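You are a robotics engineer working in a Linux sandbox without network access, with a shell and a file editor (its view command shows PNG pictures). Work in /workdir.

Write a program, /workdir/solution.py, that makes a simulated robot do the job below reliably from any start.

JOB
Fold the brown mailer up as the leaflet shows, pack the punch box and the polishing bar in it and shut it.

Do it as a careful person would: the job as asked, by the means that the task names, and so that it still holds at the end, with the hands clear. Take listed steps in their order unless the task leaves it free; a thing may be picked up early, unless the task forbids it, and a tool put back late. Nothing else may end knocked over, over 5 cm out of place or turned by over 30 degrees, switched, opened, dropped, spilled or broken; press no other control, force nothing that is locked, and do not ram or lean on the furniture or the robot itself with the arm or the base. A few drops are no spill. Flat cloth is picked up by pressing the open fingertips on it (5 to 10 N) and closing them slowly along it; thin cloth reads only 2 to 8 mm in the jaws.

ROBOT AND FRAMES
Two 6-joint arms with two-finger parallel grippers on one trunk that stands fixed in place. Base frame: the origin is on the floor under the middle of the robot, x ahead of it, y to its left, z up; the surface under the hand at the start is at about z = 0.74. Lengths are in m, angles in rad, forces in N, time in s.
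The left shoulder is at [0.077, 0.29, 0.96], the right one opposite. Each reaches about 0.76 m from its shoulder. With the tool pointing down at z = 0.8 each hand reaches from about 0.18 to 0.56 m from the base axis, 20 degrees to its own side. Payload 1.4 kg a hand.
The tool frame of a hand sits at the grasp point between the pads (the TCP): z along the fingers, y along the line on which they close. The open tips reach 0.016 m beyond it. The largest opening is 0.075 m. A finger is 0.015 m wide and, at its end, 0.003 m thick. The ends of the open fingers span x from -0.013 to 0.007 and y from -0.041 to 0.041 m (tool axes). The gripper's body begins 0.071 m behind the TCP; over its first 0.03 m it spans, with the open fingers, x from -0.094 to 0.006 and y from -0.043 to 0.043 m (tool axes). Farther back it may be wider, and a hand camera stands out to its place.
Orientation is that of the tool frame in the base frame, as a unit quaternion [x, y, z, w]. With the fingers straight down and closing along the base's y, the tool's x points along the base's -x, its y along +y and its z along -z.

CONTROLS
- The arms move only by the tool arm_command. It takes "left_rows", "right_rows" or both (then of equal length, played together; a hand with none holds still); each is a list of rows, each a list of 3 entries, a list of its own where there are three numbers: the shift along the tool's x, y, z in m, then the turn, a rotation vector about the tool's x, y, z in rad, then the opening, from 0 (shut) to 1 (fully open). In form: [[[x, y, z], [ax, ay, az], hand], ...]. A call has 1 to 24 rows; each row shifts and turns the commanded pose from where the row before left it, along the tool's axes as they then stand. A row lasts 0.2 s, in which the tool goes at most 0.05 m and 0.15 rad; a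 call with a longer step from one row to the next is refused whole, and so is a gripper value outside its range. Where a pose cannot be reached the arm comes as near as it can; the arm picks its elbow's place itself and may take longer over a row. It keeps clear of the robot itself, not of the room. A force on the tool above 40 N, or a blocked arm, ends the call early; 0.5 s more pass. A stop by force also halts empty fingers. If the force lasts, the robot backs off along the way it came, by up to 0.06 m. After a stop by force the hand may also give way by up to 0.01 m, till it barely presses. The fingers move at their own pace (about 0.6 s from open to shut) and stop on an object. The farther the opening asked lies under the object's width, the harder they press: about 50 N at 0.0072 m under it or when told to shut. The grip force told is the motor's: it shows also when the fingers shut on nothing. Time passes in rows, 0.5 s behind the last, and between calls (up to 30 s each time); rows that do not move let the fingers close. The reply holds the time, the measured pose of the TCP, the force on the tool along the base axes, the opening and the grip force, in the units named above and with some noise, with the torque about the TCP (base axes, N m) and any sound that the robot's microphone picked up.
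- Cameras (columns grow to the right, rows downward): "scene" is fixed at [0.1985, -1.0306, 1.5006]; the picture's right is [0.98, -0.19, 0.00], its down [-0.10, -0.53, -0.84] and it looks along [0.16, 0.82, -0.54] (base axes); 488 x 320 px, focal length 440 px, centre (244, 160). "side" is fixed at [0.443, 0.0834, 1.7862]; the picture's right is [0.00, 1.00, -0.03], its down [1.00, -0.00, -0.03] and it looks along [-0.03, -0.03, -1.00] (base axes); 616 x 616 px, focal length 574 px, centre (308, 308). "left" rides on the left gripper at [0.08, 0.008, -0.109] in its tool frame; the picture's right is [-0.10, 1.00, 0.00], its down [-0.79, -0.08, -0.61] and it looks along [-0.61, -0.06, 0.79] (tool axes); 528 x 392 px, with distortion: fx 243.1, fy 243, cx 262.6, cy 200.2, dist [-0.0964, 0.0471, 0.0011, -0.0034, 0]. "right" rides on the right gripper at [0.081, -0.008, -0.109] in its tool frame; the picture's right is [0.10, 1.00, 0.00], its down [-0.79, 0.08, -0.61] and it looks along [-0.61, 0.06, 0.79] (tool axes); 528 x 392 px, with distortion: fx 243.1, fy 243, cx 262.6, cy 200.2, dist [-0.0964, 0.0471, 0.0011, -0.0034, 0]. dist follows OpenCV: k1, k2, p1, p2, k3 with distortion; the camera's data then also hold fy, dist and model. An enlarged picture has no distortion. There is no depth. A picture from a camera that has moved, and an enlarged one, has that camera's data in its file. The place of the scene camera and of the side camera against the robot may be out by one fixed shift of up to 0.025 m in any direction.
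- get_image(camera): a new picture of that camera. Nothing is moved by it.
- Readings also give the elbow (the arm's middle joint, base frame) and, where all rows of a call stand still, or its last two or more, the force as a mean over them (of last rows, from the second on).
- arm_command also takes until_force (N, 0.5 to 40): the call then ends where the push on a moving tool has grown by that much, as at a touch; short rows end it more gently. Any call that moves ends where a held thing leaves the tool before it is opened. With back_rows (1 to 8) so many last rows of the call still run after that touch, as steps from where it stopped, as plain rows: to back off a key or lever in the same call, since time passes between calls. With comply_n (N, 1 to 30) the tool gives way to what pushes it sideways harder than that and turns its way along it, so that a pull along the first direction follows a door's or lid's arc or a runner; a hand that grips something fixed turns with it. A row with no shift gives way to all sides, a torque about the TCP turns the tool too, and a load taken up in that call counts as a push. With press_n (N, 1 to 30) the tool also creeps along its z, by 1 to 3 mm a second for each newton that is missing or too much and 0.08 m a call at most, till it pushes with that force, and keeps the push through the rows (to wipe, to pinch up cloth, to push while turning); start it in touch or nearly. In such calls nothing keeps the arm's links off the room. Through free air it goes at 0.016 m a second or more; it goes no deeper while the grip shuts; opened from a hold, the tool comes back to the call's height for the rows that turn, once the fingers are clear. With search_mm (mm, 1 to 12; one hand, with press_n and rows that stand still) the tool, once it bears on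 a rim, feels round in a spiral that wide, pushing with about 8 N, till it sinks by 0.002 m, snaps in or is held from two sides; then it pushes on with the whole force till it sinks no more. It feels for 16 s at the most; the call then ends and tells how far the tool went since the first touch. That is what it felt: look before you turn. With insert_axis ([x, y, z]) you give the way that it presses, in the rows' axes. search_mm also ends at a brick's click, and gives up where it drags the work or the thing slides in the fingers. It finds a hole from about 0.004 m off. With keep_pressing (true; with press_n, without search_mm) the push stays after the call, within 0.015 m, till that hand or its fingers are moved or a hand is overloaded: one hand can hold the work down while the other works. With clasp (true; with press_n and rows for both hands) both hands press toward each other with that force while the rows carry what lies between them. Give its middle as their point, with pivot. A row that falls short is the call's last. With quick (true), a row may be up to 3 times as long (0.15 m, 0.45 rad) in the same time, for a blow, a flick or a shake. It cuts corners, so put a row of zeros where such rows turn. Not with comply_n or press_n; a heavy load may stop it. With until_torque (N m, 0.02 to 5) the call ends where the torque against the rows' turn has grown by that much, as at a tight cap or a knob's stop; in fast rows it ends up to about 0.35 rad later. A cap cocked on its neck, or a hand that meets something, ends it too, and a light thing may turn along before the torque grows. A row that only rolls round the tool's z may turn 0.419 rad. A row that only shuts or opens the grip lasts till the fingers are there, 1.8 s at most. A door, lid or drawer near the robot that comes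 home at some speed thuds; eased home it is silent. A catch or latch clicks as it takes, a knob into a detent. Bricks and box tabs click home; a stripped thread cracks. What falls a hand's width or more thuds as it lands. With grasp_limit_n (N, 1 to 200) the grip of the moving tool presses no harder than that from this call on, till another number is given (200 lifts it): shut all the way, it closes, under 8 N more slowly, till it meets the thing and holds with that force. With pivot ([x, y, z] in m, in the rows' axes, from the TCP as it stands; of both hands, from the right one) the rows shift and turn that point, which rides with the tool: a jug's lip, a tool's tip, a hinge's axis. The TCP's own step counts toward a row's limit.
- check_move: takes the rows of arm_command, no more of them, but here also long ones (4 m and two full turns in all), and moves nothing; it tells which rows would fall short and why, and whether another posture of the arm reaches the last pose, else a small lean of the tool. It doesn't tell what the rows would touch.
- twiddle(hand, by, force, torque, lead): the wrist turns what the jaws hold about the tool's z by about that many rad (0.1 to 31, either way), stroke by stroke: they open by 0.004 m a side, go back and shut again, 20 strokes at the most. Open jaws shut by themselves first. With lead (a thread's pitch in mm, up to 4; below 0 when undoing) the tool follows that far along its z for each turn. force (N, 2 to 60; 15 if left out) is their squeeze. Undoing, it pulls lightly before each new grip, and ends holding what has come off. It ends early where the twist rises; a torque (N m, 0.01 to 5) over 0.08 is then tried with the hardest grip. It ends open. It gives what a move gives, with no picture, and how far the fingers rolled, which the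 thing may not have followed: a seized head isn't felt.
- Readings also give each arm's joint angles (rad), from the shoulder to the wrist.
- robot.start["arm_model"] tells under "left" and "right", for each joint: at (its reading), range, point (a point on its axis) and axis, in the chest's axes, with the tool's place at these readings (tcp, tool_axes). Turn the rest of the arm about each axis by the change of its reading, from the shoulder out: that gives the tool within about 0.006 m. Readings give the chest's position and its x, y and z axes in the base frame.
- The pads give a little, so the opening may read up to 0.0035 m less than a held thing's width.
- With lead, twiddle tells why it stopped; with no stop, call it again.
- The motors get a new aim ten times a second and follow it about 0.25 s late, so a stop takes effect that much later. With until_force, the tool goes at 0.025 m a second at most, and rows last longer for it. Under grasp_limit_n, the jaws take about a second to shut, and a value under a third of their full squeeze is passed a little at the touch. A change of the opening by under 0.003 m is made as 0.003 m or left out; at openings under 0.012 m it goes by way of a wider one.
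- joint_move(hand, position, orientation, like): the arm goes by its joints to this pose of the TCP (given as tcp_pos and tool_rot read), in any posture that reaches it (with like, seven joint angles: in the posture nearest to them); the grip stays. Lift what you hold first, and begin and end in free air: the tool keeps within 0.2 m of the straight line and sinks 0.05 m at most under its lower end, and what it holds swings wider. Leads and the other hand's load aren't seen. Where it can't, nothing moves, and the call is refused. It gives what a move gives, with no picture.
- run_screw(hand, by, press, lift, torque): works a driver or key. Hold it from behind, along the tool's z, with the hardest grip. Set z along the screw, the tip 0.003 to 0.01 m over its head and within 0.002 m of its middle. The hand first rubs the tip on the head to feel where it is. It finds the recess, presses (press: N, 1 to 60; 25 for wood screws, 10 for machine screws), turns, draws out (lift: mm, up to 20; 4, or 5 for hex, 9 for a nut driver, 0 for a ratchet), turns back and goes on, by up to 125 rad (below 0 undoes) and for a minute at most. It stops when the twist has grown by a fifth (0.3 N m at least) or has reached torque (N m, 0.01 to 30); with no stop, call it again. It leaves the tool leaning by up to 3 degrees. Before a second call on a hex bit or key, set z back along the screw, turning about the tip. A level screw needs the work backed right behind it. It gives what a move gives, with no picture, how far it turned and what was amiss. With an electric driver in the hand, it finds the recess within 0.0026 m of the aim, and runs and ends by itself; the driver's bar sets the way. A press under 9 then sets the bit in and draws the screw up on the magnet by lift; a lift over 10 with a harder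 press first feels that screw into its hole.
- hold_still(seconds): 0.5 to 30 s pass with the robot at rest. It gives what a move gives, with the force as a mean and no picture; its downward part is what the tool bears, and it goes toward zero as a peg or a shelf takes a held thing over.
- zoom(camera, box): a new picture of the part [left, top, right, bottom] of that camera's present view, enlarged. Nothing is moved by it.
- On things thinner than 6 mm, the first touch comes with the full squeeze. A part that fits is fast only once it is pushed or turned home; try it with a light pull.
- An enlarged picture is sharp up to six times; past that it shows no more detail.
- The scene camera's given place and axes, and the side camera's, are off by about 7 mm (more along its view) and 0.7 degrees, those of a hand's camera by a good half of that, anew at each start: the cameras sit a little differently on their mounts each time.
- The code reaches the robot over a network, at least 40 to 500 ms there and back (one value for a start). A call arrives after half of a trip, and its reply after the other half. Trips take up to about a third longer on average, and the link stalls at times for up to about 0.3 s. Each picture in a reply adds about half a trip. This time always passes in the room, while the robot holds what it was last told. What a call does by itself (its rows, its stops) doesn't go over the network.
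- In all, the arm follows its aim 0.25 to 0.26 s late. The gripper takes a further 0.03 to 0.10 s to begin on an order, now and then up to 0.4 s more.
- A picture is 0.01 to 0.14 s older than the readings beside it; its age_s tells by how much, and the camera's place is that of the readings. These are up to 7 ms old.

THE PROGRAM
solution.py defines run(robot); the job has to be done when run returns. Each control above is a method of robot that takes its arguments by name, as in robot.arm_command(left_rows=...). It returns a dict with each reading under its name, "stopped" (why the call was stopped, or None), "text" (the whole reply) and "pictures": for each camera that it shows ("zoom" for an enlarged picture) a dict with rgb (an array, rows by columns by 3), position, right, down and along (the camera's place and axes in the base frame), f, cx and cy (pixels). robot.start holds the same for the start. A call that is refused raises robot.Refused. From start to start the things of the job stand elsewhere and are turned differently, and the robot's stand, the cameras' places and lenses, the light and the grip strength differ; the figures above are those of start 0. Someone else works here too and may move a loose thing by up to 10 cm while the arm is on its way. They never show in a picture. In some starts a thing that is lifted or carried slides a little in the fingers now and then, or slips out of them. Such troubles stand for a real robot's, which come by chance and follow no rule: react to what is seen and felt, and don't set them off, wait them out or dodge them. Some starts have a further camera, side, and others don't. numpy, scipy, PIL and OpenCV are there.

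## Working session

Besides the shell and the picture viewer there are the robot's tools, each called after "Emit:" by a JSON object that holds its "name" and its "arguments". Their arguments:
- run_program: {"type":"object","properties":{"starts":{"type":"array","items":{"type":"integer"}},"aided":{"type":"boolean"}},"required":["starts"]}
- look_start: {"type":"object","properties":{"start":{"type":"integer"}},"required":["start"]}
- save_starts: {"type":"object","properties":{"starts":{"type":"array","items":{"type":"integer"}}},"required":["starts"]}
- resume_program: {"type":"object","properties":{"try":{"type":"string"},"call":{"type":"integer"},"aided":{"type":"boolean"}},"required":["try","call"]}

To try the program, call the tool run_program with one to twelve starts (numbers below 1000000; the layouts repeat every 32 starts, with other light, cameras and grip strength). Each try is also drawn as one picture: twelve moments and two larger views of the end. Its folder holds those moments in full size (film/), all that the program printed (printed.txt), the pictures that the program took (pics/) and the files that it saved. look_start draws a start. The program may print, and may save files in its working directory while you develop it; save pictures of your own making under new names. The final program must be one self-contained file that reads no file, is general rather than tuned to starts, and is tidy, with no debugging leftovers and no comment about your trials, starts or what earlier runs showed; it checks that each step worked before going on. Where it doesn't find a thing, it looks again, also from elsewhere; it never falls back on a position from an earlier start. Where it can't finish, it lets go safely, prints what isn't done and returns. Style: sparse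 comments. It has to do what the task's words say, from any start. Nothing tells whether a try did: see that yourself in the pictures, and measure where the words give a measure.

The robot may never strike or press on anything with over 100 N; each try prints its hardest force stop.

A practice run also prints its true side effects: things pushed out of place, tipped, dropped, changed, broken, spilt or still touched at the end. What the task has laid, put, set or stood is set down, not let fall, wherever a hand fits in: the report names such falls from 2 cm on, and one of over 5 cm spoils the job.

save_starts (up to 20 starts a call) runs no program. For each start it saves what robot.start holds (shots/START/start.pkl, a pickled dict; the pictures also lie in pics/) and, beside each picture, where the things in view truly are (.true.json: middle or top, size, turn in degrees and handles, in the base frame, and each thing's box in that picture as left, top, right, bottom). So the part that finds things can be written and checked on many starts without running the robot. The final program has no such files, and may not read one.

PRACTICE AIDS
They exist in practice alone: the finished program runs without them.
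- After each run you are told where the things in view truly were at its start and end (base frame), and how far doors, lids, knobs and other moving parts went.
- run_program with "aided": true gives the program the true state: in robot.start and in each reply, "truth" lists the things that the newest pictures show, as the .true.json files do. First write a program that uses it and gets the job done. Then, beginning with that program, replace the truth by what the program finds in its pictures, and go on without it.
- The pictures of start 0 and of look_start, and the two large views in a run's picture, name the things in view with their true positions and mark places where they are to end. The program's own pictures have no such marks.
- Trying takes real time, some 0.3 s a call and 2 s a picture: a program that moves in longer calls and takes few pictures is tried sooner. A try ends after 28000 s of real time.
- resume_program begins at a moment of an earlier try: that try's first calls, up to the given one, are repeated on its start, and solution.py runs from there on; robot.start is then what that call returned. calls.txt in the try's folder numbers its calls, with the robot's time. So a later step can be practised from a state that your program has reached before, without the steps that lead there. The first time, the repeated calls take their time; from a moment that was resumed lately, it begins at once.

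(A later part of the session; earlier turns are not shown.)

```bash
cd /workdir; cat dev/m.py; echo ------; cat dev/lib.py; echo ------; cat dev/model.py; echo -----; cat dev/aid.py
```

```text
DRY=False
def main(b):
    B=seen(b,R_); h=R_; R=aim(h,80,42); P=lambda l:B.to(lid=l).P(42,178,-1.5,'lid')-corner(R,UP)
    b.run(h,b.swing(h,P(60)+B.D(.05,0,.05),R,0)+b.line(h,P(62)+UP*.01)+b.line(h,W(P(70)),W(P(72),F=-2.5*UP),v=.006)); show(b,'on',h,L)
    b.run(L,back_off(b,L,.08,.62)); show(b,'off',h)
    b.go(h,W(P(82),F=-4*UP),W(P(91),F=-5*UP),W(F=-9*UP),v=.006); show(b,'down',h); b.wait(20); b.run(h,rise(b,h)); show(b,'free'); b.wait(10); show(b,'later'); b.pic('scene')
------
import json, pickle, time, numpy as np, cv2
from scipy.spatial.transform import Rotation as Rot
np.set_printoptions(precision=4,suppress=True,linewidth=200)
A=lambda *v: np.array(v,float)
def rv(v): return Rot.from_rotvec(v).as_matrix()
def logm(R): return Rot.from_matrix(R).as_rotvec()
def unit(v): v=np.asarray(v,float); return v/np.linalg.norm(v)
def frame(z,x=None,y=None):
    z=unit(z)
    if x is not None:
        y=unit(np.cross(z,x)); x=np.cross(y,z)
    else:
        x=unit(np.cross(y,z)); y=np.cross(z,x)
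    return np.stack([x,y,z],1)
DOWN=np.diag([-1.,1,-1])
def Rz(d): return rv([0,0,np.radians(d)])
def Rx(d): return rv([np.radians(d),0,0])
def Ry(d): return rv([0,np.radians(d),0])
class Bot:
    def __init__(s,robot):
        s.robot=robot; s.log=[]; s.cmd={}; s.take(robot.start)
        for h in('left','right'): s.sync(h)
        s.grip={h:min(1,s.r[h+'_opening']/.075) for h in('left','right')}
    def take(s,r):
        if 'left_tcp_pos' in r: s.r=r
        s.log.append(dict(cmd=dict(s.cmd),r={k:v for k,v in s.r.items() if k not in('pictures','text')},pics=r.get('pictures'),truth=r.get('truth')))
        if 'truth' in r: s.truth={t['name'].replace('brown mailer ',''):t for t in r['truth']}
        return r
    def pose(s,h): return np.array(s.r[h+'_tcp_pos']),Rot.from_quat(s.r[h+'_tool_rot']).as_matrix()
    def sync(s,h): s.cmd[h]=s.pose(h)
    def path(s,h,wps,v=.04,w=.13):
        p,R=s.cmd[h]; g=s.grip[h]; out=[]
        for wp in wps:
            p1=p if wp[0] is None else np.array(wp[0],float); R1=R if len(wp)<2 or wp[1] is None else wp[1]
            g=wp[2] if len(wp)>2 else g
            d=logm(R.T@R1); n=int(max(1,np.ceil(np.linalg.norm(p1-p)/v-1e-6),np.ceil(np.linalg.norm(d)/w-1e-6)))
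            out+=[(p+(p1-p)*k/n,R@rv(d*k/n),g) for k in range(1,n+1)]; p,R=p1,R1
        return out
    def play(s,paths,**kw):
        n=max(len(v) for v in paths.values())
        for h,v in paths.items():
            m=min(margin(h,x[0],x[1]) for x in v)
            if m<0: raise RuntimeError(f'unreachable {h} {m} {[ik(h,x[0],x[1]) for x in v[-1:]]}')
        paths={h:v+[v[-1]]*(n-len(v)) for h,v in paths.items()}
        for i in range(0,n,24):
            a={}
            for h,v in paths.items():
                p,R=s.cmd[h]; rows=[]
                for p1,R1,g in v[i:i+24]:
                    rows.append([(R.T@(p1-p)).tolist(),logm(R.T@R1).tolist(),float(g)]); p,R=p1,R1
                a[h+'_rows']=rows; s.cmd[h]=(p,R); s.grip[h]=g
            r=s.take(s.robot.arm_command(**a,**kw))
            if r['stopped']:
                print('STOP',r['stopped'])
                for h in s.cmd: s.sync(h)
                break
        return r
    def go(s,h,*wps,v=.04,w=.13,**kw): return s.play({h:s.path(h,wps,v,w)},**kw)
    def jpath(s,h,p,R,g=None):
        q0=ik(h,*s.cmd[h]); q1=ik(h,p,R); assert margin(h,p,R)>0,(h,q1); n=1; g=s.grip[h] if g is None else g
        while True:
            P=[fk(h,q0+(q1-q0)*k/n) for k in range(n+1)]
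            if all(np.linalg.norm(a[0]-c[0])<.045 and np.linalg.norm(logm(a[1].T@c[1]))<.14 for a,c in zip(P,P[1:])): return [(*x,g) for x in P[1:]]
            n+=1
    def jgo(s,h,p,R,g=None): return s.play({h:s.jpath(h,p,R,g)})
    def rep(s,h,tag=''):
        p,R=s.pose(h); pc,Rc=s.cmd[h]
        print(tag,h,'t',s.r['time'],'p',p,'err mm',((p-pc)*1000).round(1),'deg',np.degrees(logm(R@Rc.T)).round(1),'F',s.r[h+'_contact_force'],'o',s.r[h+'_opening'],'q',s.r[h+'_joint angles'])
    def pic(s,cam): return s.take(s.robot.get_image(camera=cam))['pictures'][cam]
    def zoom_at(s,cam,P,half):
        c=s.cams[cam]; d=np.array(P)-c['position']; z=d@c['along']
        u=c['cx']+c['f']*(d@c['right'])/z; v=c['cy']+c['f']*(d@c['down'])/z; k=c['f']*half/z
        H,W=c['rgb'].shape[:2]; kx=k*W/H
        return s.take(s.robot.zoom(camera=cam,box=[int(max(0,u-kx)),int(max(0,v-k)),int(min(W,u+kx)),int(min(H,v+k))]))['pictures']['zoom']
    def save(s): pickle.dump(s.log,open('log.pkl','wb'))
------
def mirror(half): return half+[(-u,v) for u,v in half[::-1]]
def build_panels():
    """name: (parent, hinge point, hinge axis, outline) of the flat blank, in mm."""
    ear=[(75,50),(114,50),(117.5,53.5),(117.5,87.7),(93.5,102.5),(75,103.5)]
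    notch=[(-11,-106.3),(-9.5,-100.8),(-5.5,-96.8),(0,-95.5)]
    P={'floor':(None,None,None,mirror([(78,-47.5),(78,47.5)])),
       'front':('floor',(0,-47.5),(-1,0),mirror([(-u,v) for u,v in notch[:3][::-1]]+[(75,-106.3),(75,-47.5)])),
       'back':('floor',(0,47.5),(1,0),mirror([(75,47.5),(75,106.5)])),
       'lid':('back',(0,106.5),(1,0),mirror([(67,106.5),(67,198)])),
       'tuck':('lid',(0,198),(1,0),mirror([(62,198),(62,229.5),(59.3,239.5),(52,246.8),(42,249.5)]))}
    for n,s in(('R',1),('L',-1)):
        side={'fear':('front',75,[(u,-v) for u,v in ear]),'bear':('back',75,ear),
              'outer':('floor',78,[(78,-48.6),(137.3,-48.6),(137.3,48.6),(78,48.6)]),
              'top':('outer'+n,137.3,[(137.3,-44.3),(144.2,-44.3),(144.2,44.3),(137.3,44.3)]),
              'inner':('top'+n,144.2,[(144.2,-44.3),(200.7,-41.5),(200.7,41.5),(144.2,44.3)]),
              'wing':('lid',67,[(67,107.5),(84.5,112),(101,125),(116.3,146.5),(116.3,172.5),(67,190)])}
        for k,(parent,u,poly) in side.items(): P[k+n]=(parent,(s*u,0),(0,-s),[(s*a,c) for a,c in poly])
    out={}
    for k,(parent,at,axis,poly) in P.items():
        poly=np.array(poly,float)/1e3
        if np.sum(poly[:,0]*np.roll(poly[:,1],-1)-poly[:,1]*np.roll(poly[:,0],-1))<0: poly=poly[::-1]
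        out[k]=(parent,at and A(*at,0)/1e3,axis and A(*axis,0),poly)
    return out
PANELS=build_panels(); NAMES=list(PANELS); HINGES=NAMES[1:]; HALF=.0015; TABLE=.74
def inside(poly,X,grow=0):
    a=poly[:,None]; c=np.roll(poly,-1,0)[:,None]; dy=c[...,1]-a[...,1]
    hit=((a[...,1]>X[:,1])!=(c[...,1]>X[:,1]))&(X[:,0]<a[...,0]+(X[:,1]-a[...,1])*(c[...,0]-a[...,0])/np.where(dy==0,1,dy))
    return hit.sum(0)%2==1
def edge_samples(step=.005):
    rows=[]
    for i,(k,(_,_,_,poly)) in enumerate(PANELS.items()):
        loops=[poly]
        if k=='floor': loops+=[A((s*71.3-2.4,-11),(s*71.3-2.4,11),(s*71.3+2.4,11),(s*71.3+2.4,-11))/1e3 for s in(1,-1)]
        for loop in loops:
            for a,c in zip(loop,np.roll(loop,-1,0)):
                L=np.linalg.norm(c-a); t=(c-a)/L; n=max(1,int(round(L/step)))
                for x in a+(c-a)*((np.arange(n)+.5)/n)[:,None]:
                    o=(x+A(t[1],-t[0])*.0004)[None]
                    crease=any(inside(q[3],o)[0] for kk,q in PANELS.items() if kk!=k)
                    tab=k[:5]=='inner' and abs(x[0])>.2 and abs(x[1])<.012
                    if not tab: rows.append((i,*x,*t,crease))
    r=np.array(rows); z=np.zeros((len(r),1))
    return r[:,0].astype(int),np.hstack([r[:,1:3],z]),np.hstack([r[:,3:5],z]),r[:,5]>0
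E_PANEL,E_POINT,E_DIR,E_CREASE=edge_samples()
def place(pose,angles):
    """Rotation and shift of each panel in the base frame."""
    Rs=[rv([0,0,pose[2]])]; ts=[A(pose[0],pose[1],TABLE+HALF)]
    for k,a in zip(HINGES,angles):
        parent,at,axis,_=PANELS[k]; j=NAMES.index(parent); r=rv(axis*a)
        Rs.append(Rs[j]@r); ts.append(ts[j]+Rs[j]@(at-r@at))
    return np.array(Rs),np.array(ts)
class Cam:
    def __init__(s,pic):
        s.p=np.array(pic['position']); s.R=Rot.from_matrix(np.stack([pic['right'],pic['down'],pic['along']],1)).as_matrix()
        s.f=A(pic['f'],pic.get('fy',pic['f'])); s.c=A(pic['cx'],pic['cy'])-.5; s.dist=pic.get('dist'); s.rgb=pic['rgb']; s.size=A(*s.rgb.shape[1::-1])
    def pixel(s,X):
        z=np.maximum(X[...,2:],1e-3); m=X[...,:2]/z
        if s.dist is not None:
            k1,k2,p1,p2,_=s.dist; x,y=m[...,0],m[...,1]; r=np.minimum(x*x+y*y,4); g=1+k1*r+k2*r*r
            m=np.stack([x*g+2*p1*x*y+p2*(r+2*x*x),y*g+p1*(r+2*y*y)+2*p2*x*y],-1)
        return m*s.f+s.c
    def project(s,X): return s.pixel((X-s.p)@s.R)
def hidden(X,eye,Rs,ts,own=None,gap=.002):
    """Which of the points X lie behind a panel, and which have a panel behind them."""
    front=np.zeros(len(X),bool); behind=front.copy(); L=np.linalg.norm(X-eye,axis=1)
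    for i,k in enumerate(NAMES):
        e=(eye-ts[i])@Rs[i]; d=(X-eye)@Rs[i]; t=(np.sign(e[2])*HALF-e[2])/np.where(np.abs(d[:,2])<1e-9,1e-9,d[:,2])
        hit=inside(PANELS[k][3],e[:2]+t[:,None]*d[:,:2])&(t>0)
        if own is not None: hit&=own!=i
        front|=hit&((1-t)*L>gap); behind|=hit&((1-t)*L<=gap)
    return front,behind
-----
LONG={'front':'front wall','back':'back wall','lid':'lid','tuck':'tuck flap'}
for n_,w_ in(('L','left'),('R','right')): LONG.update({k+n_:w_+' '+v for k,v in dict(fear='front ear',bear='back ear',outer='outer wall',top='wall top',inner='inner wall',wing='lid wing').items()})
class Box:
    """The mailer as the hand h sees it: w runs toward that hand's side, v toward the lid, in mm and degrees."""
    def __init__(s,h,pose,a,rock=0,lift=0):
        s.h,s.pose,s.a,s.m=h,tuple(pose),a,-SIDE[h]
        Rs,ts=place((*pose[:2],np.radians(pose[2])),np.radians([a[k] for k in HINGES]))
        o=ts[0]+Rs[0]@A(0,.0475,0); r=rv(-Rs[0][:,0]*np.radians(rock)); s.Rs,s.ts=r@Rs,o+(ts-o)@r.T+UP*lift/1e3
    def name(s,k): return k if k in PANELS else k+s.h[0].upper()
    def __getitem__(s,k): return s.a[s.name(k)]
    def to(s,pose=None,rock=0,lift=0,h=None,**a): return Box(h or s.h,pose or s.pose,{**s.a,**{s.name(k):v for k,v in a.items()}},rock,lift)
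    def D(s,w,v,z,k='floor'): return s.Rs[NAMES.index(s.name(k))]@A(s.m*w,v,z)
    def P(s,w,v,z,k='floor'): return s.ts[NAMES.index(s.name(k))]+s.D(w,v,z,k)/1e3
    def grip(s,k,w,v,d,cam,g=None,F=None):
        z=s.D(cos(d),sin(d),0,k); x=cam*s.D(sin(d),-cos(d),0,k)
        return W(s.P(w,v,0,k),np.stack([x,np.cross(z,x),z],1),g,F,s.hint())
    def hint(s): return {**s.a,'pose':s.pose}
def aim(h,az,lean,roll=0): m=-SIDE[h]; return Rz(m*az)@Ry(-lean)@DOWN@Rz(m*roll)
def seen(b,h):
    t=b.truth['brown mailer']; return Box(h,(*t['centre'][:2],t['yaw']),{k:b.truth[v]['now'] if v in b.truth else 0 for k,v in LONG.items()})
def show(b,tag,*hs):
    N=seen(b,R_); t=b.truth['brown mailer']; x=f"#{b.n} {tag} box {t['centre'][0]*1e3:.0f},{t['centre'][1]*1e3:.0f},{t['yaw']:.0f}"+(f" tilt{t['tilt']} z{t['centre'][2]*1e3-741:.0f}" if t['tilt'] else '')
    last=getattr(b,'shown',{}); x+=' '+' '.join(f"{k}={v:.0f}" for k,v in N.a.items() if abs(v-last.get(k,0))>1.5); b.shown={k:v if abs(v-last.get(k,0))>1.5 else last.get(k,0) for k,v in N.a.items()}
    R=Rz(t['yaw'])
    for h in hs: x+=f" |{h[0]} {((b.tip(h)[0]-N.ts[0])@R*1e3).round(0)} e{((b.tip(h)[0]-b.nom[h][0])@R*1e3).round(0)} F{(b.force(h)@R).round(1)} o{b.r[h+'_opening']*1e3:.0f}"
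    print(re.sub(' +',' ',x.replace('. ',' ').replace('.]',']')).replace('[ ','['))
def run(robot):
    b=Rig(robot)
    try: main(b)
    except RuntimeError as e:
        if DRY: raise
        print('ERR',e)
    finally: b.save()
def hcam(b,h):
    c=Cam(b.log[0]['pics'][h] if b.log[0]['pics'] and h in b.log[0]['pics'] else b.pic(h)); c.p,c.R=true_cam(h,CAL[h],ik(h,*b.pose(h))); return c
def soft(b,f,*a,**k):
    try: return f(*a,**k)
    except RuntimeError as e:
        if 'STOP' not in str(e): raise
        print(e)
DRY=False
```

```bash
cd /workdir; cat dev/rig.py; echo ------; cat dry.py; echo -----; cat off.py; echo ----; cat dry0.py; echo ---; cat t2.py
```

```text
TIP=A(0,0,.016); KP=A(80,80,80,10,10,10); FRIC=A(.3,.55,.55,.06,.05,.05); L,R_='left','right'; OTHER={L:R_,R_:L}
class W:
    def __init__(s,p=None,R=None,g=None,F=None,a=None): s.p,s.R,s.g,s.F,s.a=p,R,g,F,a
def corner(R,n,g=0):
    """From the middle of the fingertips to their corner that lies farthest against the normal n."""
    m=R.T@n; soft=lambda x:np.clip(x/.08,-1,1)
    return R@A(.0015-.0055*soft(m[0]),-(g*.0375+.003)*soft(m[1]),0)
class Rig:
    def __init__(s,robot):
        s.robot=robot; s.log=[]; s.cmd={}; s.nom={}; s.slack={}; s.truth={}; s.hint={}; s.r=robot.start
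        for h in SIDE: s.sync(h)
        s.grip={h:min(1,s.r[h+'_opening']/.075) for h in SIDE}; s.n=0
        for k,v in RESUME.get(round(s.r['time'],1),{}).items(): setattr(s,k,v)
        if DRY: s.cmd={h:(lambda q:fk(h,q))(s.q_of(h,*s.nom[h][:2])) for h in SIDE}
        s.take(robot.start,0)
    def take(s,r,n=1):
        if 'left_tcp_pos' in r: s.r=r
        s.n+=n; s.truth={**s.truth,**{t['name'].replace('brown mailer ',''):t for t in r.get('truth',[])}}
        s.log.append(dict(state=dict(cmd=dict(s.cmd),nom=dict(s.nom),slack=dict(s.slack),grip=dict(s.grip),truth=s.truth,n=s.n),r={k:v for k,v in s.r.items() if k not in('pictures','text')},pics=r.get('pictures'),truth=r.get('truth')))
        if n and (x:={k:v for k,v in r.items() if not re.match('left[_ ]|right[_ ]|chest|time|stopped|text|truth|pictures|taken|.*times; it',k)}): print('EXTRA',str(x)[:300])
        return r
    def pose(s,h): return np.array(s.r[h+'_tcp_pos']),Rot.from_quat(s.r[h+'_tool_rot']).as_matrix()
    def sync(s,h): s.cmd[h]=s.pose(h); s.nom[h]=(*s.tip(h),Z3); s.slack[h]=np.zeros(6)
    def q_of(s,h,tip,R):
        q=true_ik(h,CAL[h],tip-R@TIP,R)
        if q is None: raise RuntimeError(f'no ik {h} {tip}')
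        return q
    def at(s,h,q):
        p,R=true_tool(h,CAL[h],q); return p+R@TIP,R
    def tip(s,h): return s.at(h,ik(h,*s.pose(h)))
    def Jt(s,h,q):
        J=jac(h,q); return J[:3]+np.cross(J[3:].T,fk(h,q)[1]@TIP).T
    def rows(s,h,pts):
        out=[]; q0=s.q_of(h,*s.nom[h][:2])
        for p,R,g,F,a in pts:
            q=s.q_of(h,p,R); s.slack[h]=np.clip(s.slack[h]+(q-q0)/.004,-1,1); q0=q
            qc=q+(s.Jt(h,q).T@F+.8*FRIC*s.slack[h])/KP
            if np.any(qc<QLO) or np.any(qc>QHI) or qc[2]<BEND+.1: raise RuntimeError(f'limit {h} {qc.round(2)} {p}')
            out.append((*fk(h,qc),g,a,F)); s.nom[h]=(p,R,F)
        return out
    def line(s,h,*wps,v=.03,w=.09,f=3):
        p,R,F=s.nom[h]; g=s.grip[h]; out=[]
        for wp in wps:
            if not isinstance(wp,W): wp=W(wp)
            p1=p if wp.p is None else wp.p; R1=R if wp.R is None else wp.R; F1=F if wp.F is None else np.array(wp.F,float); g=g if wp.g is None else wp.g
            d=logm(R.T@R1); n=int(np.ceil(max(1,np.linalg.norm(p1-p)/v,np.linalg.norm(d)/w,np.linalg.norm(F1-F)/f)-1e-6))
            out+=[(p+(p1-p)*k/n,R@rv(d*k/n),g,F+(F1-F)*k/n,wp.a if k==n else None) for k in range(1,n+1)]; p,R,F=p1,R1,F1
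        s.grip[h]=g; return s.rows(h,out)
    def swing(s,h,tip,R,g=None):
        q0=s.q_of(h,*s.nom[h][:2]); q1=s.q_of(h,tip,R); n=max(1,int(np.abs(q1-q0).max()/.115)); s.grip[h]=g=s.grip[h] if g is None else g
        while True:
            P=[s.at(h,q0+(q1-q0)*k/n) for k in range(n+1)]
            if all(np.linalg.norm(a[0]-c[0])<.036 and np.linalg.norm(logm(a[1].T@c[1]))<.115 for a,c in zip(P,P[1:])): return s.rows(h,[(*x,g,Z3,None) for x in P[1:]])
            n+=1
    def play(s,opt={},**paths):
        n=max(len(v) for v in paths.values()); paths={h:v+[v[-1]]*(n-len(v)) for h,v in paths.items()}
        for i in range(0,n,24):
            a={}; s.hint=[[v[k][3] for v in paths.values()] for k in range(i,min(n,i+24))]
            for h,v in paths.items():
                p,R=s.cmd[h]; rows=[]
                for p1,R1,g,*_ in v[i:i+24]:
                    rows.append([(R.T@(p1-p)).tolist(),logm(R.T@R1).tolist(),float(g)]); p,R=p1,R1
                a[h+'_rows']=rows; s.cmd[h]=(p,R)
            r=s.take(s.robot.arm_command(**a,**opt))
            if short:=[v for k,v in r.items() if 'out of reach' in k]: r['stopped']=r['stopped'] or str(short)
            if r['stopped']:
                for h in SIDE: s.sync(h)
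                raise RuntimeError('STOP '+r['stopped'])
        return r
    def go(s,h,*wps,**kw): return s.play(**{h:s.line(h,*wps,**kw)})
    def braced(s,h,*wps,**kw):
        o=OTHER[h]; F0=s.nom[h][2]; rows=s.line(h,*wps,**kw); p,R,F=s.nom[o]
        return s.play(**{h:rows,o:s.rows(o,[(p,R,s.grip[o],F-(r[4]-F0)*A(.8,.8,0),None) for r in rows])})
    def run(s,h,rows,**opt): return s.play(opt,**{h:rows})
    def wait(s,t): s.take(s.robot.hold_still(seconds=t))
    def pic(s,cam): return s.take(s.robot.get_image(camera=cam))['pictures'][cam]
    def zoom_at(s,c,name,P,half):
        u,v=c.project(P); k=c.f[0]*half/np.linalg.norm(P-c.p); Wd,H=c.size; kx=k*Wd/H
        return s.take(s.robot.zoom(camera=name,box=[int(max(0,u-kx)),int(max(0,v-k)),int(min(Wd,u+kx)),int(min(H,v+k))]))['pictures']['zoom']
    def force(s,h):
        q=ik(h,*s.pose(h)); tau=KP*(ik(h,*s.cmd[h])-q)
        return np.linalg.lstsq(s.Jt(h,q).T/FRIC[:,None],tau/FRIC,rcond=None)[0]
    def save(s): pickle.dump(s.log,open('log.pkl','wb'))
------
"""Kinematic dry run of solution.py with clearances: dry.py [start] [dx]"""
import sys,os,pickle,json,glob,io,contextlib,numpy as np
from scipy.spatial import cKDTree
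n=sys.argv[1] if len(sys.argv)>1 else '15'
G={}; exec(compile(open('solution.py').read(),'solution.py','exec'),G); globals().update({k:G[k] for k in('rv','Rot','A','ik','fk','margin','PANELS','NAMES','HINGES','place','inside','LONG','SIDE','true_tool','CAL')})
G['DRY']=True; G['KP']=G['KP']*1e6
if len(sys.argv)>2: G['EDGE']=float(sys.argv[2])
def shell(x,y,z,d=9):
    g=np.stack(np.meshgrid(*[np.linspace(a,b,max(2,int((b-a)/d)+1)) for a,b in(x,y,z)],indexing='ij'),-1)
    m=np.ones(g.shape[:3],bool); m[1:-1,1:-1,1:-1]=False; return g[m]
FIN=[]
for z in np.arange(16,-59,-3.):
    x0=np.interp(-z,(-16,10,30,45,50),(-4,-27,-44,-69,-90)); t=np.interp(-z,(-16,10,30,48),(3,6,13.5,20))
    for x in np.linspace(x0,7,int((7-x0)/5)+2): FIN+=[(x,0,z),(x,t*(1 if x>-30 else .6),z)]
FIN=np.array(FIN)
RIGID=np.vstack([shell((-94,7),(-42,42),(-101,-60)),[(-43+30*np.cos(a),30*np.sin(a),z) for a in np.arange(0,6.28,.35) for z in range(-200,-100,10)],shell((0,70),(-10,10),(-128,-116)),shell((66,106),(-26,26),(-138,-106))])
def balls(h,q):
    S,E,J,W,_,_=fk(h,q,True); u=lambda v:v/np.linalg.norm(v); n=u(np.cross([0,0,1],W-S)); k=np.cross(u(W-J),n); E=E+.057*np.cross(u(J-E),n)
    return np.array([[*(a+(c-a)*t),r] for a,c,r,m in((W+.04*k,W+.088*k,.04,3),(W,J,.032,3),(J,E,.046,12)) for t in np.linspace(0,1,m)])
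def apart(a,aa,c,ca):
    ta,tc=cKDTree(a),cKDTree(c)
    return min(ta.query(c,distance_upper_bound=.06)[0].min(),(ta.query(ca[:,:3])[0]-ca[:,3]).min(),(tc.query(aa[:,:3])[0]-aa[:,3]).min(),(np.linalg.norm(aa[:,None,:3]-ca[:,:3],axis=2)-aa[:,3:]-ca[:,3]).min()-.015)
def cloud(h,p,R,o):
    q=ik(h,p,R); pt,Rt=true_tool(h,CAL[h],q); f=FIN+[0,o*500,0]; X=np.vstack([f,f*[1,-1,1],RIGID])/1e3
    S,E,J,W,_,_=fk(h,q,True); d=pt-p
    arm=balls(h,q)
    return pt+X@Rt.T,X[:,2],arm
def panel_dist(X,Rs,ts,far=.012):
    out={}
    for i,k in enumerate(NAMES):
        Y=(X-ts[i])@Rs[i]; poly=PANELS[k][3]; Y=Y[(np.abs(Y[:,2])<far)&(Y[:,:2]>poly.min(0)-far).all(1)&(Y[:,:2]<poly.max(0)+far).all(1)]
        if not len(Y): continue
        a=poly[:,None]; e=np.roll(poly,-1,0)[:,None]-a; t=np.clip(((Y[:,:2]-a)*e).sum(2)/(e*e).sum(2),0,1)
        d=np.where(inside(poly,Y[:,:2]),0,np.linalg.norm(Y[:,:2]-a-t[...,None]*e,axis=2).min(0))
        out[k]=(np.hypot(d,np.maximum(np.abs(Y[:,2])-.0015,0))).min()
    return out
class Mock:
    def __init__(s):
        s.start=pickle.load(open(f'shots/{n}/start.pkl','rb')); T={}
        for f in glob.glob(f'shots/{n}/pics/*.true.json'):
            d=json.load(open(f))
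            for t in (d if isinstance(d,list) else d['things']): T[t['name']]=t
        if os.path.exists('resume.pkl'):
            e=pickle.load(open('resume.pkl','rb')); s.start.update(e['r']); T={t['name']:t for t in e['state']['truth'].values()}
            for h,(p,R,F) in e['state']['nom'].items(): pass
        for k,v in LONG.items(): T.setdefault('brown mailer '+v,{'name':'brown mailer '+v,'now':0})
        s.T=T; s.start['truth']=list(T.values()); s.r={k:v for k,v in s.start.items() if k!='pictures'}; s.r['stopped']=None; s.n=0
    def hint(s,a):
        for k,v in (a or {}).items():
            if k=='pose': s.T['brown mailer'].update(centre=[v[0],v[1],.741],yaw=v[2])
            else: s.T['brown mailer '+LONG[k]]['now']=v
    def arm_command(s,left_rows=None,right_rows=None,**kw):
        b=sys._getframe(1).f_locals['s']; s.n+=1; bad={}
        if not hasattr(s,'P'): s.P={h:(b.log[0]['state']['cmd'][h]) for h in SIDE}
        def note(k,d,lim):
            if d<lim: bad[k]=min(bad.get(k,9),d)
        for i in range(len(left_rows or right_rows)):
            for a in b.hint[i]: s.hint(a)
            for h,rows in(('left',left_rows),('right',right_rows)):
                if not rows: continue
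                d,w,g=rows[i]; p,R=s.P[h]; assert s.n+i==1 or np.linalg.norm(d)<=.05 and np.linalg.norm(w)<=.15,(d,w)
                s.P[h]=p,R=p+R@d,R@rv(w); s.r[h+'_tcp_pos']=p.tolist(); s.r[h+'_tool_rot']=Rot.from_matrix(R).as_quat().tolist(); s.r[h+'_opening']=g*.075
                note(h[0]+' joint(mrad)',margin(h,p,R),.08)
            C={h:cloud(h,*s.P[h],s.r[h+'_opening']) for h in SIDE}; (a,_,aa),(c,_,ca)=C.values()
            note('HANDS',apart(a,aa,c,ca),.015)
            m=s.T['brown mailer']; Rs,ts=place((*m['centre'][:2],np.radians(m['yaw'])),np.radians([s.T['brown mailer '+LONG[k]]['now'] for k in HINGES]))
            for h,(X,z,arm) in C.items():
                note(h[0]+' PLATE',np.linalg.norm(np.maximum(np.maximum(A(-.1,-.34,.84)-X,X-A(.185,.34,.875)),0),axis=1).min(),.012)
                on=X[(z<-.012)&(X[:,0]>G.get('EDGE',0)-.005)]
                if len(on): note(h[0]+' table',on[:,2].min()-.74,.008)
                for k,d in panel_dist(X[z<-.056],Rs,ts).items(): note(h[0]+' BODY-'+k,d,.005)
                for k,d in panel_dist(np.delete(arm,2,0)[:,:3],Rs,ts,.06).items(): note(h[0]+' ARM-'+k,d-.037,.005)
                if 'FIN' in os.environ:
                    for k,d in panel_dist(X[(z>=-.056)&(z<.0)],Rs,ts).items(): note(h[0]+' fin-'+k,d,.0006) if s.r[h+'_opening']>.004 or k[:3] not in('lid','win') else 0
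            s.r['time']+=.2
        s.r['time']+=.7
        if bad: print(f'call {s.n} {line()}:',', '.join(f'{k} {v*1e3:.0f}' for k,v in bad.items()),file=sys.stderr)
        return dict(s.r)
    def get_image(s,camera): return dict(s.r,pictures={camera:s.start['pictures'][camera]})
    def zoom(s,camera,box): return dict(s.r,pictures={'zoom':s.start['pictures'][camera]})
    def hold_still(s,seconds): s.r['time']+=seconds; return dict(s.r)
OFF=open('solution.py').read().split('DRY=False\n')[0].count('\n')+1
def line():
    f=sys._getframe(); o=[]
    while f:
        if f.f_code.co_filename=='solution.py' and f.f_lineno>OFF: o.append(f'{f.f_code.co_name}:{f.f_lineno-OFF}')
        f=f.f_back
    return '<'.join(o[:2])
G['Rig'].save=lambda s:None
m=Mock()
try:
    with contextlib.redirect_stdout(io.StringIO()): G['run'](m)
    print('dry ok',m.n,'calls',round(m.r['time']),'s')
except RuntimeError as e:
    import traceback; print('FAIL',e,[f'{f.name}:{f.lineno-OFF}' for f in traceback.extract_tb(e.__traceback__) if f.filename=='solution.py' and f.lineno>OFF])
-----
import glob,pickle,time,sys
for f in sorted(glob.glob('src/[a-e]*.py')): exec(compile(open(f).read(),f,'exec'))
np.set_printoptions(precision=2,suppress=True,linewidth=220)
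def truepose(T):
    T={t['name']:t for t in T}; m=T['brown mailer']; src=[(0,0)];dst=[m['centre'][:2]]
    ref={'back wall':(0,77.2),'front wall':(0,-76.8),'lid':(0,152.4),'tuck flap':(0,224)}
    for n,s in(('left',-1),('right',1)):
        for k,v in{'back ear':(95.5,75.5),'front ear':(95.5,-75.5),'inner wall':(172.9,0),'outer wall':(108,0),'wall top':(140.8,0),'lid wing':(88.3,152.3)}.items(): ref[n+' '+k]=(s*v[0],v[1])
    for k,v in ref.items():
        if 'brown mailer '+k in T: src.append(vec(*v)/1e3); dst.append(T['brown mailer '+k]['centre'][:2])
    src=np.array(src);dst=np.array(dst)
    return least_squares(lambda x:np.r_[((src@about(UP,x[2])[:2,:2].T+x[:2])-dst).ravel(),.0004*(x[2]-m['yaw'])],[*m['centre'][:2],m['yaw']]).x
def draw(view,M,k=1,base=128):
    im=cv2.resize(np.clip(view.rgb[...,::-1]*base,0,255).astype('u1'),None,fx=k,fy=k,interpolation=cv2.INTER_CUBIC)
    panel,P,out,al=shown_edges(view,M)
    if len(P):
        _,off,c,noise=measure_edges(view,P,out,al,.003)
        for (u,v),ok in zip((view.project(P)+.5)*k,(c>.1)&(np.abs(off/noise)<1.5)): cv2.circle(im,(int(u),int(v)),1,(0,255,0) if ok else(0,0,255),-1)
    return im
def sheet(ims,cols,w=400,f='pics/a.png'):
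    ims=[cv2.resize(i,(w,int(i.shape[0]*w/i.shape[1])),interpolation=cv2.INTER_AREA) for i in ims]; rows=[]
    for k in range(0,len(ims),cols):
        r=ims[k:k+cols]; h=max(i.shape[0] for i in r); r=np.hstack([np.pad(i,((0,h-i.shape[0]),(0,0),(0,0))) for i in r]); rows.append(np.pad(r,((0,0),(0,cols*w-r.shape[1]),(0,0))))
    cv2.imwrite(f,np.vstack(rows))
class Replay:
    def __init__(s,L): s.start=L['start']
    def get_image(s,camera): return dict(pictures=s.e['pics'])
    zoom=lambda s,camera,box:dict(pictures=s.e['pics'])
def replay(r,e):
    r.robot.e=e
    for h in r.hands: h.measured,h.opening=e['q'][h.name]
    c=e['a']['camera']; e['pics'][c]=e['pics'].get('zoom',e['pics'].get(c)); return r.picture(c)
----
import sys,pickle,numpy as np,time
G={}; exec(compile(open('solution.py').read(),'solution.py','exec'),G); Rotation=G['Rotation']
class M:
    def __init__(s,n): s.start=pickle.load(open(f'shots/{n}/start.pkl','rb')); s.r={k:v for k,v in s.start.items() if k!='pictures'}; s.t=0
    def arm_command(s,**a):
        for h in('left','right'):
            for d,w,g in a.get(h+'_rows',[]):
                assert np.linalg.norm(d)<=.05 and np.linalg.norm(w)<=.15
                R=Rotation.from_quat(s.r[h+'_tool_rot']); s.r[h+'_tcp_pos']=s.r[h+'_tcp_pos']+R.apply(d); s.r[h+'_tool_rot']=(R*Rotation.from_rotvec(w)).as_quat(); s.r[h+'_opening']=g*.075
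        s.t+=.7+.2*len(a.get('left_rows') or a.get('right_rows')); return dict(s.r)
    def get_image(s,camera): return dict(pictures={camera:s.start['pictures'][camera]})
    def zoom(s,camera,box): return dict(pictures={'zoom':s.start['pictures'][camera]})
for n in sys.argv[1:]:
    m=M(n); G['run'](m); print(n,round(m.t))
---
exec(open('off.py').read())
D=pickle.load(open('cal.pkl','rb'))
def hand(side):
    h=Hand.__new__(Hand); h.side=side; h.errors=np.zeros(18); return h
def feats(side,q):
    tcp,R,(S,E,J,W,n)=forward(side,q); C=W+R@vec(.01,0,.05); rad=lambda P,O:np.cross(P-O,-UP)@n
    t2=rad(C,S)*2+rad((E+J)/2,S)*1.5+rad((S+E)/2,S)*1.5; t3=rad(C,E)*2+rad((E+J)/2,E)*1.5; t4=rad(C,J)
    p=q[1]+q[2]+q[3]; out=unit(vec(*(S-mount_point(side))[:2],0)); x=out*np.cos(p)-UP*np.sin(p)
    t5=np.cross(C-W,-UP)@(-side*x); t6=np.cross(R[:,0]*.03,-UP)@(-side*R[:,2])
    return vec(0,t2,t3,t4*10,t5*10,t6*30)
floor=np.diag(np.r_[[.0004]*3,np.radians([.12]*3)]**2)
def fit(side,S,mode,use=None):
    h=hand(side); Wh=[np.linalg.inv(np.linalg.cholesky(np.linalg.inv(v['information']+np.eye(6))+floor)) for q,v in S]; F=[feats(side,q) for q,v in S]
    tips=np.nanmedian([v['tips'] for q,v in S],0); lens=View.__new__(View); lens.__dict__=S[0][1]; place,turn=CAMERA_MOUNT[side]
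    def dq(x,k):
        q=S[k][0]; f=F[k]; d=np.zeros(6)
        if 'sag' in mode: d+=x[18:24]*f*.01
        if 'lash' in mode: d+=x[24:30]*np.tanh(f*15)*.004
        if 'gain' in mode: d+=x[30:36]*(q-vec(.3,.5,1.5,1,1.57,0))*.006
        return d
    def raw(x,k):
        e,R=h.camera(S[k][0]+dq(x,k),x[:18]*ERROR_DOUBT); return np.r_[e-S[k][1]['eye'],rotvec(R@S[k][1]['axes'].T)]
    use=range(len(S)) if use is None else use
    def f(x):
        E=x[:18]*ERROR_DOUBT; local=(np.array(fingertips(E))[:,0]-place)@rot(E[15:])@turn
        return np.concatenate([Wh[k]@raw(x,k) for k in use]+[(lens.pixel(local)-tips).ravel()/.4,x])
    x=least_squares(f,np.zeros(36),loss='soft_l1',f_scale=2,xtol=1e-4,ftol=1e-5).x
    def tip(k):
        r=raw(x,k); q,v=S[k]; return (r[:3]+np.cross(r[3:],h.tool(q)[0]-v['eye']))*1e3
    return x,np.array([tip(k) for k in range(len(S))]),np.degrees([raw(x,k)[3:] for k in range(len(S))])
for mode in('','sag','sag lash','sag gain'):
    T=[];X=[];Rr=[]
    for n,(tp,sh) in D.items():
        for side in(1,-1):
            S=[(q,v) for s,q,v in sh if s==side]; x,t,r=fit(side,S,mode); X.append(x)
            if mode=='':
                for k in np.where(norm(t)>3)[0]: print(n,side,k,t[k],r[k],S[k][0],S[k][1]['age'])
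            for fold in range(3):
                te=[k for k in range(len(S)) if k%3==fold]; _,t,r=fit(side,S,mode,[k for k in range(len(S)) if k%3!=fold]); T+=list(t[te]); Rr+=list(r[te])
    T=norm(np.array(T)); print(repr(mode),'cv tip med',np.median(T).round(2),'p90',np.percentile(T,90).round(2),'rot',np.median(norm(np.array(Rr))).round(2)); X=np.array(X)
    if mode: print('  mean',X[:,18:].mean(0),'\n  sd  ',X[:,18:].std(0))
    if mode=='sag': E=X[:,:18]*ERROR_DOUBT; k=np.r_[[57.3]*6,[1e3]*3,[57.3]*3,[1e3]*3,[57.3]*3]; print(E.mean(0)*k,'\n',E.std(0)*k)
```

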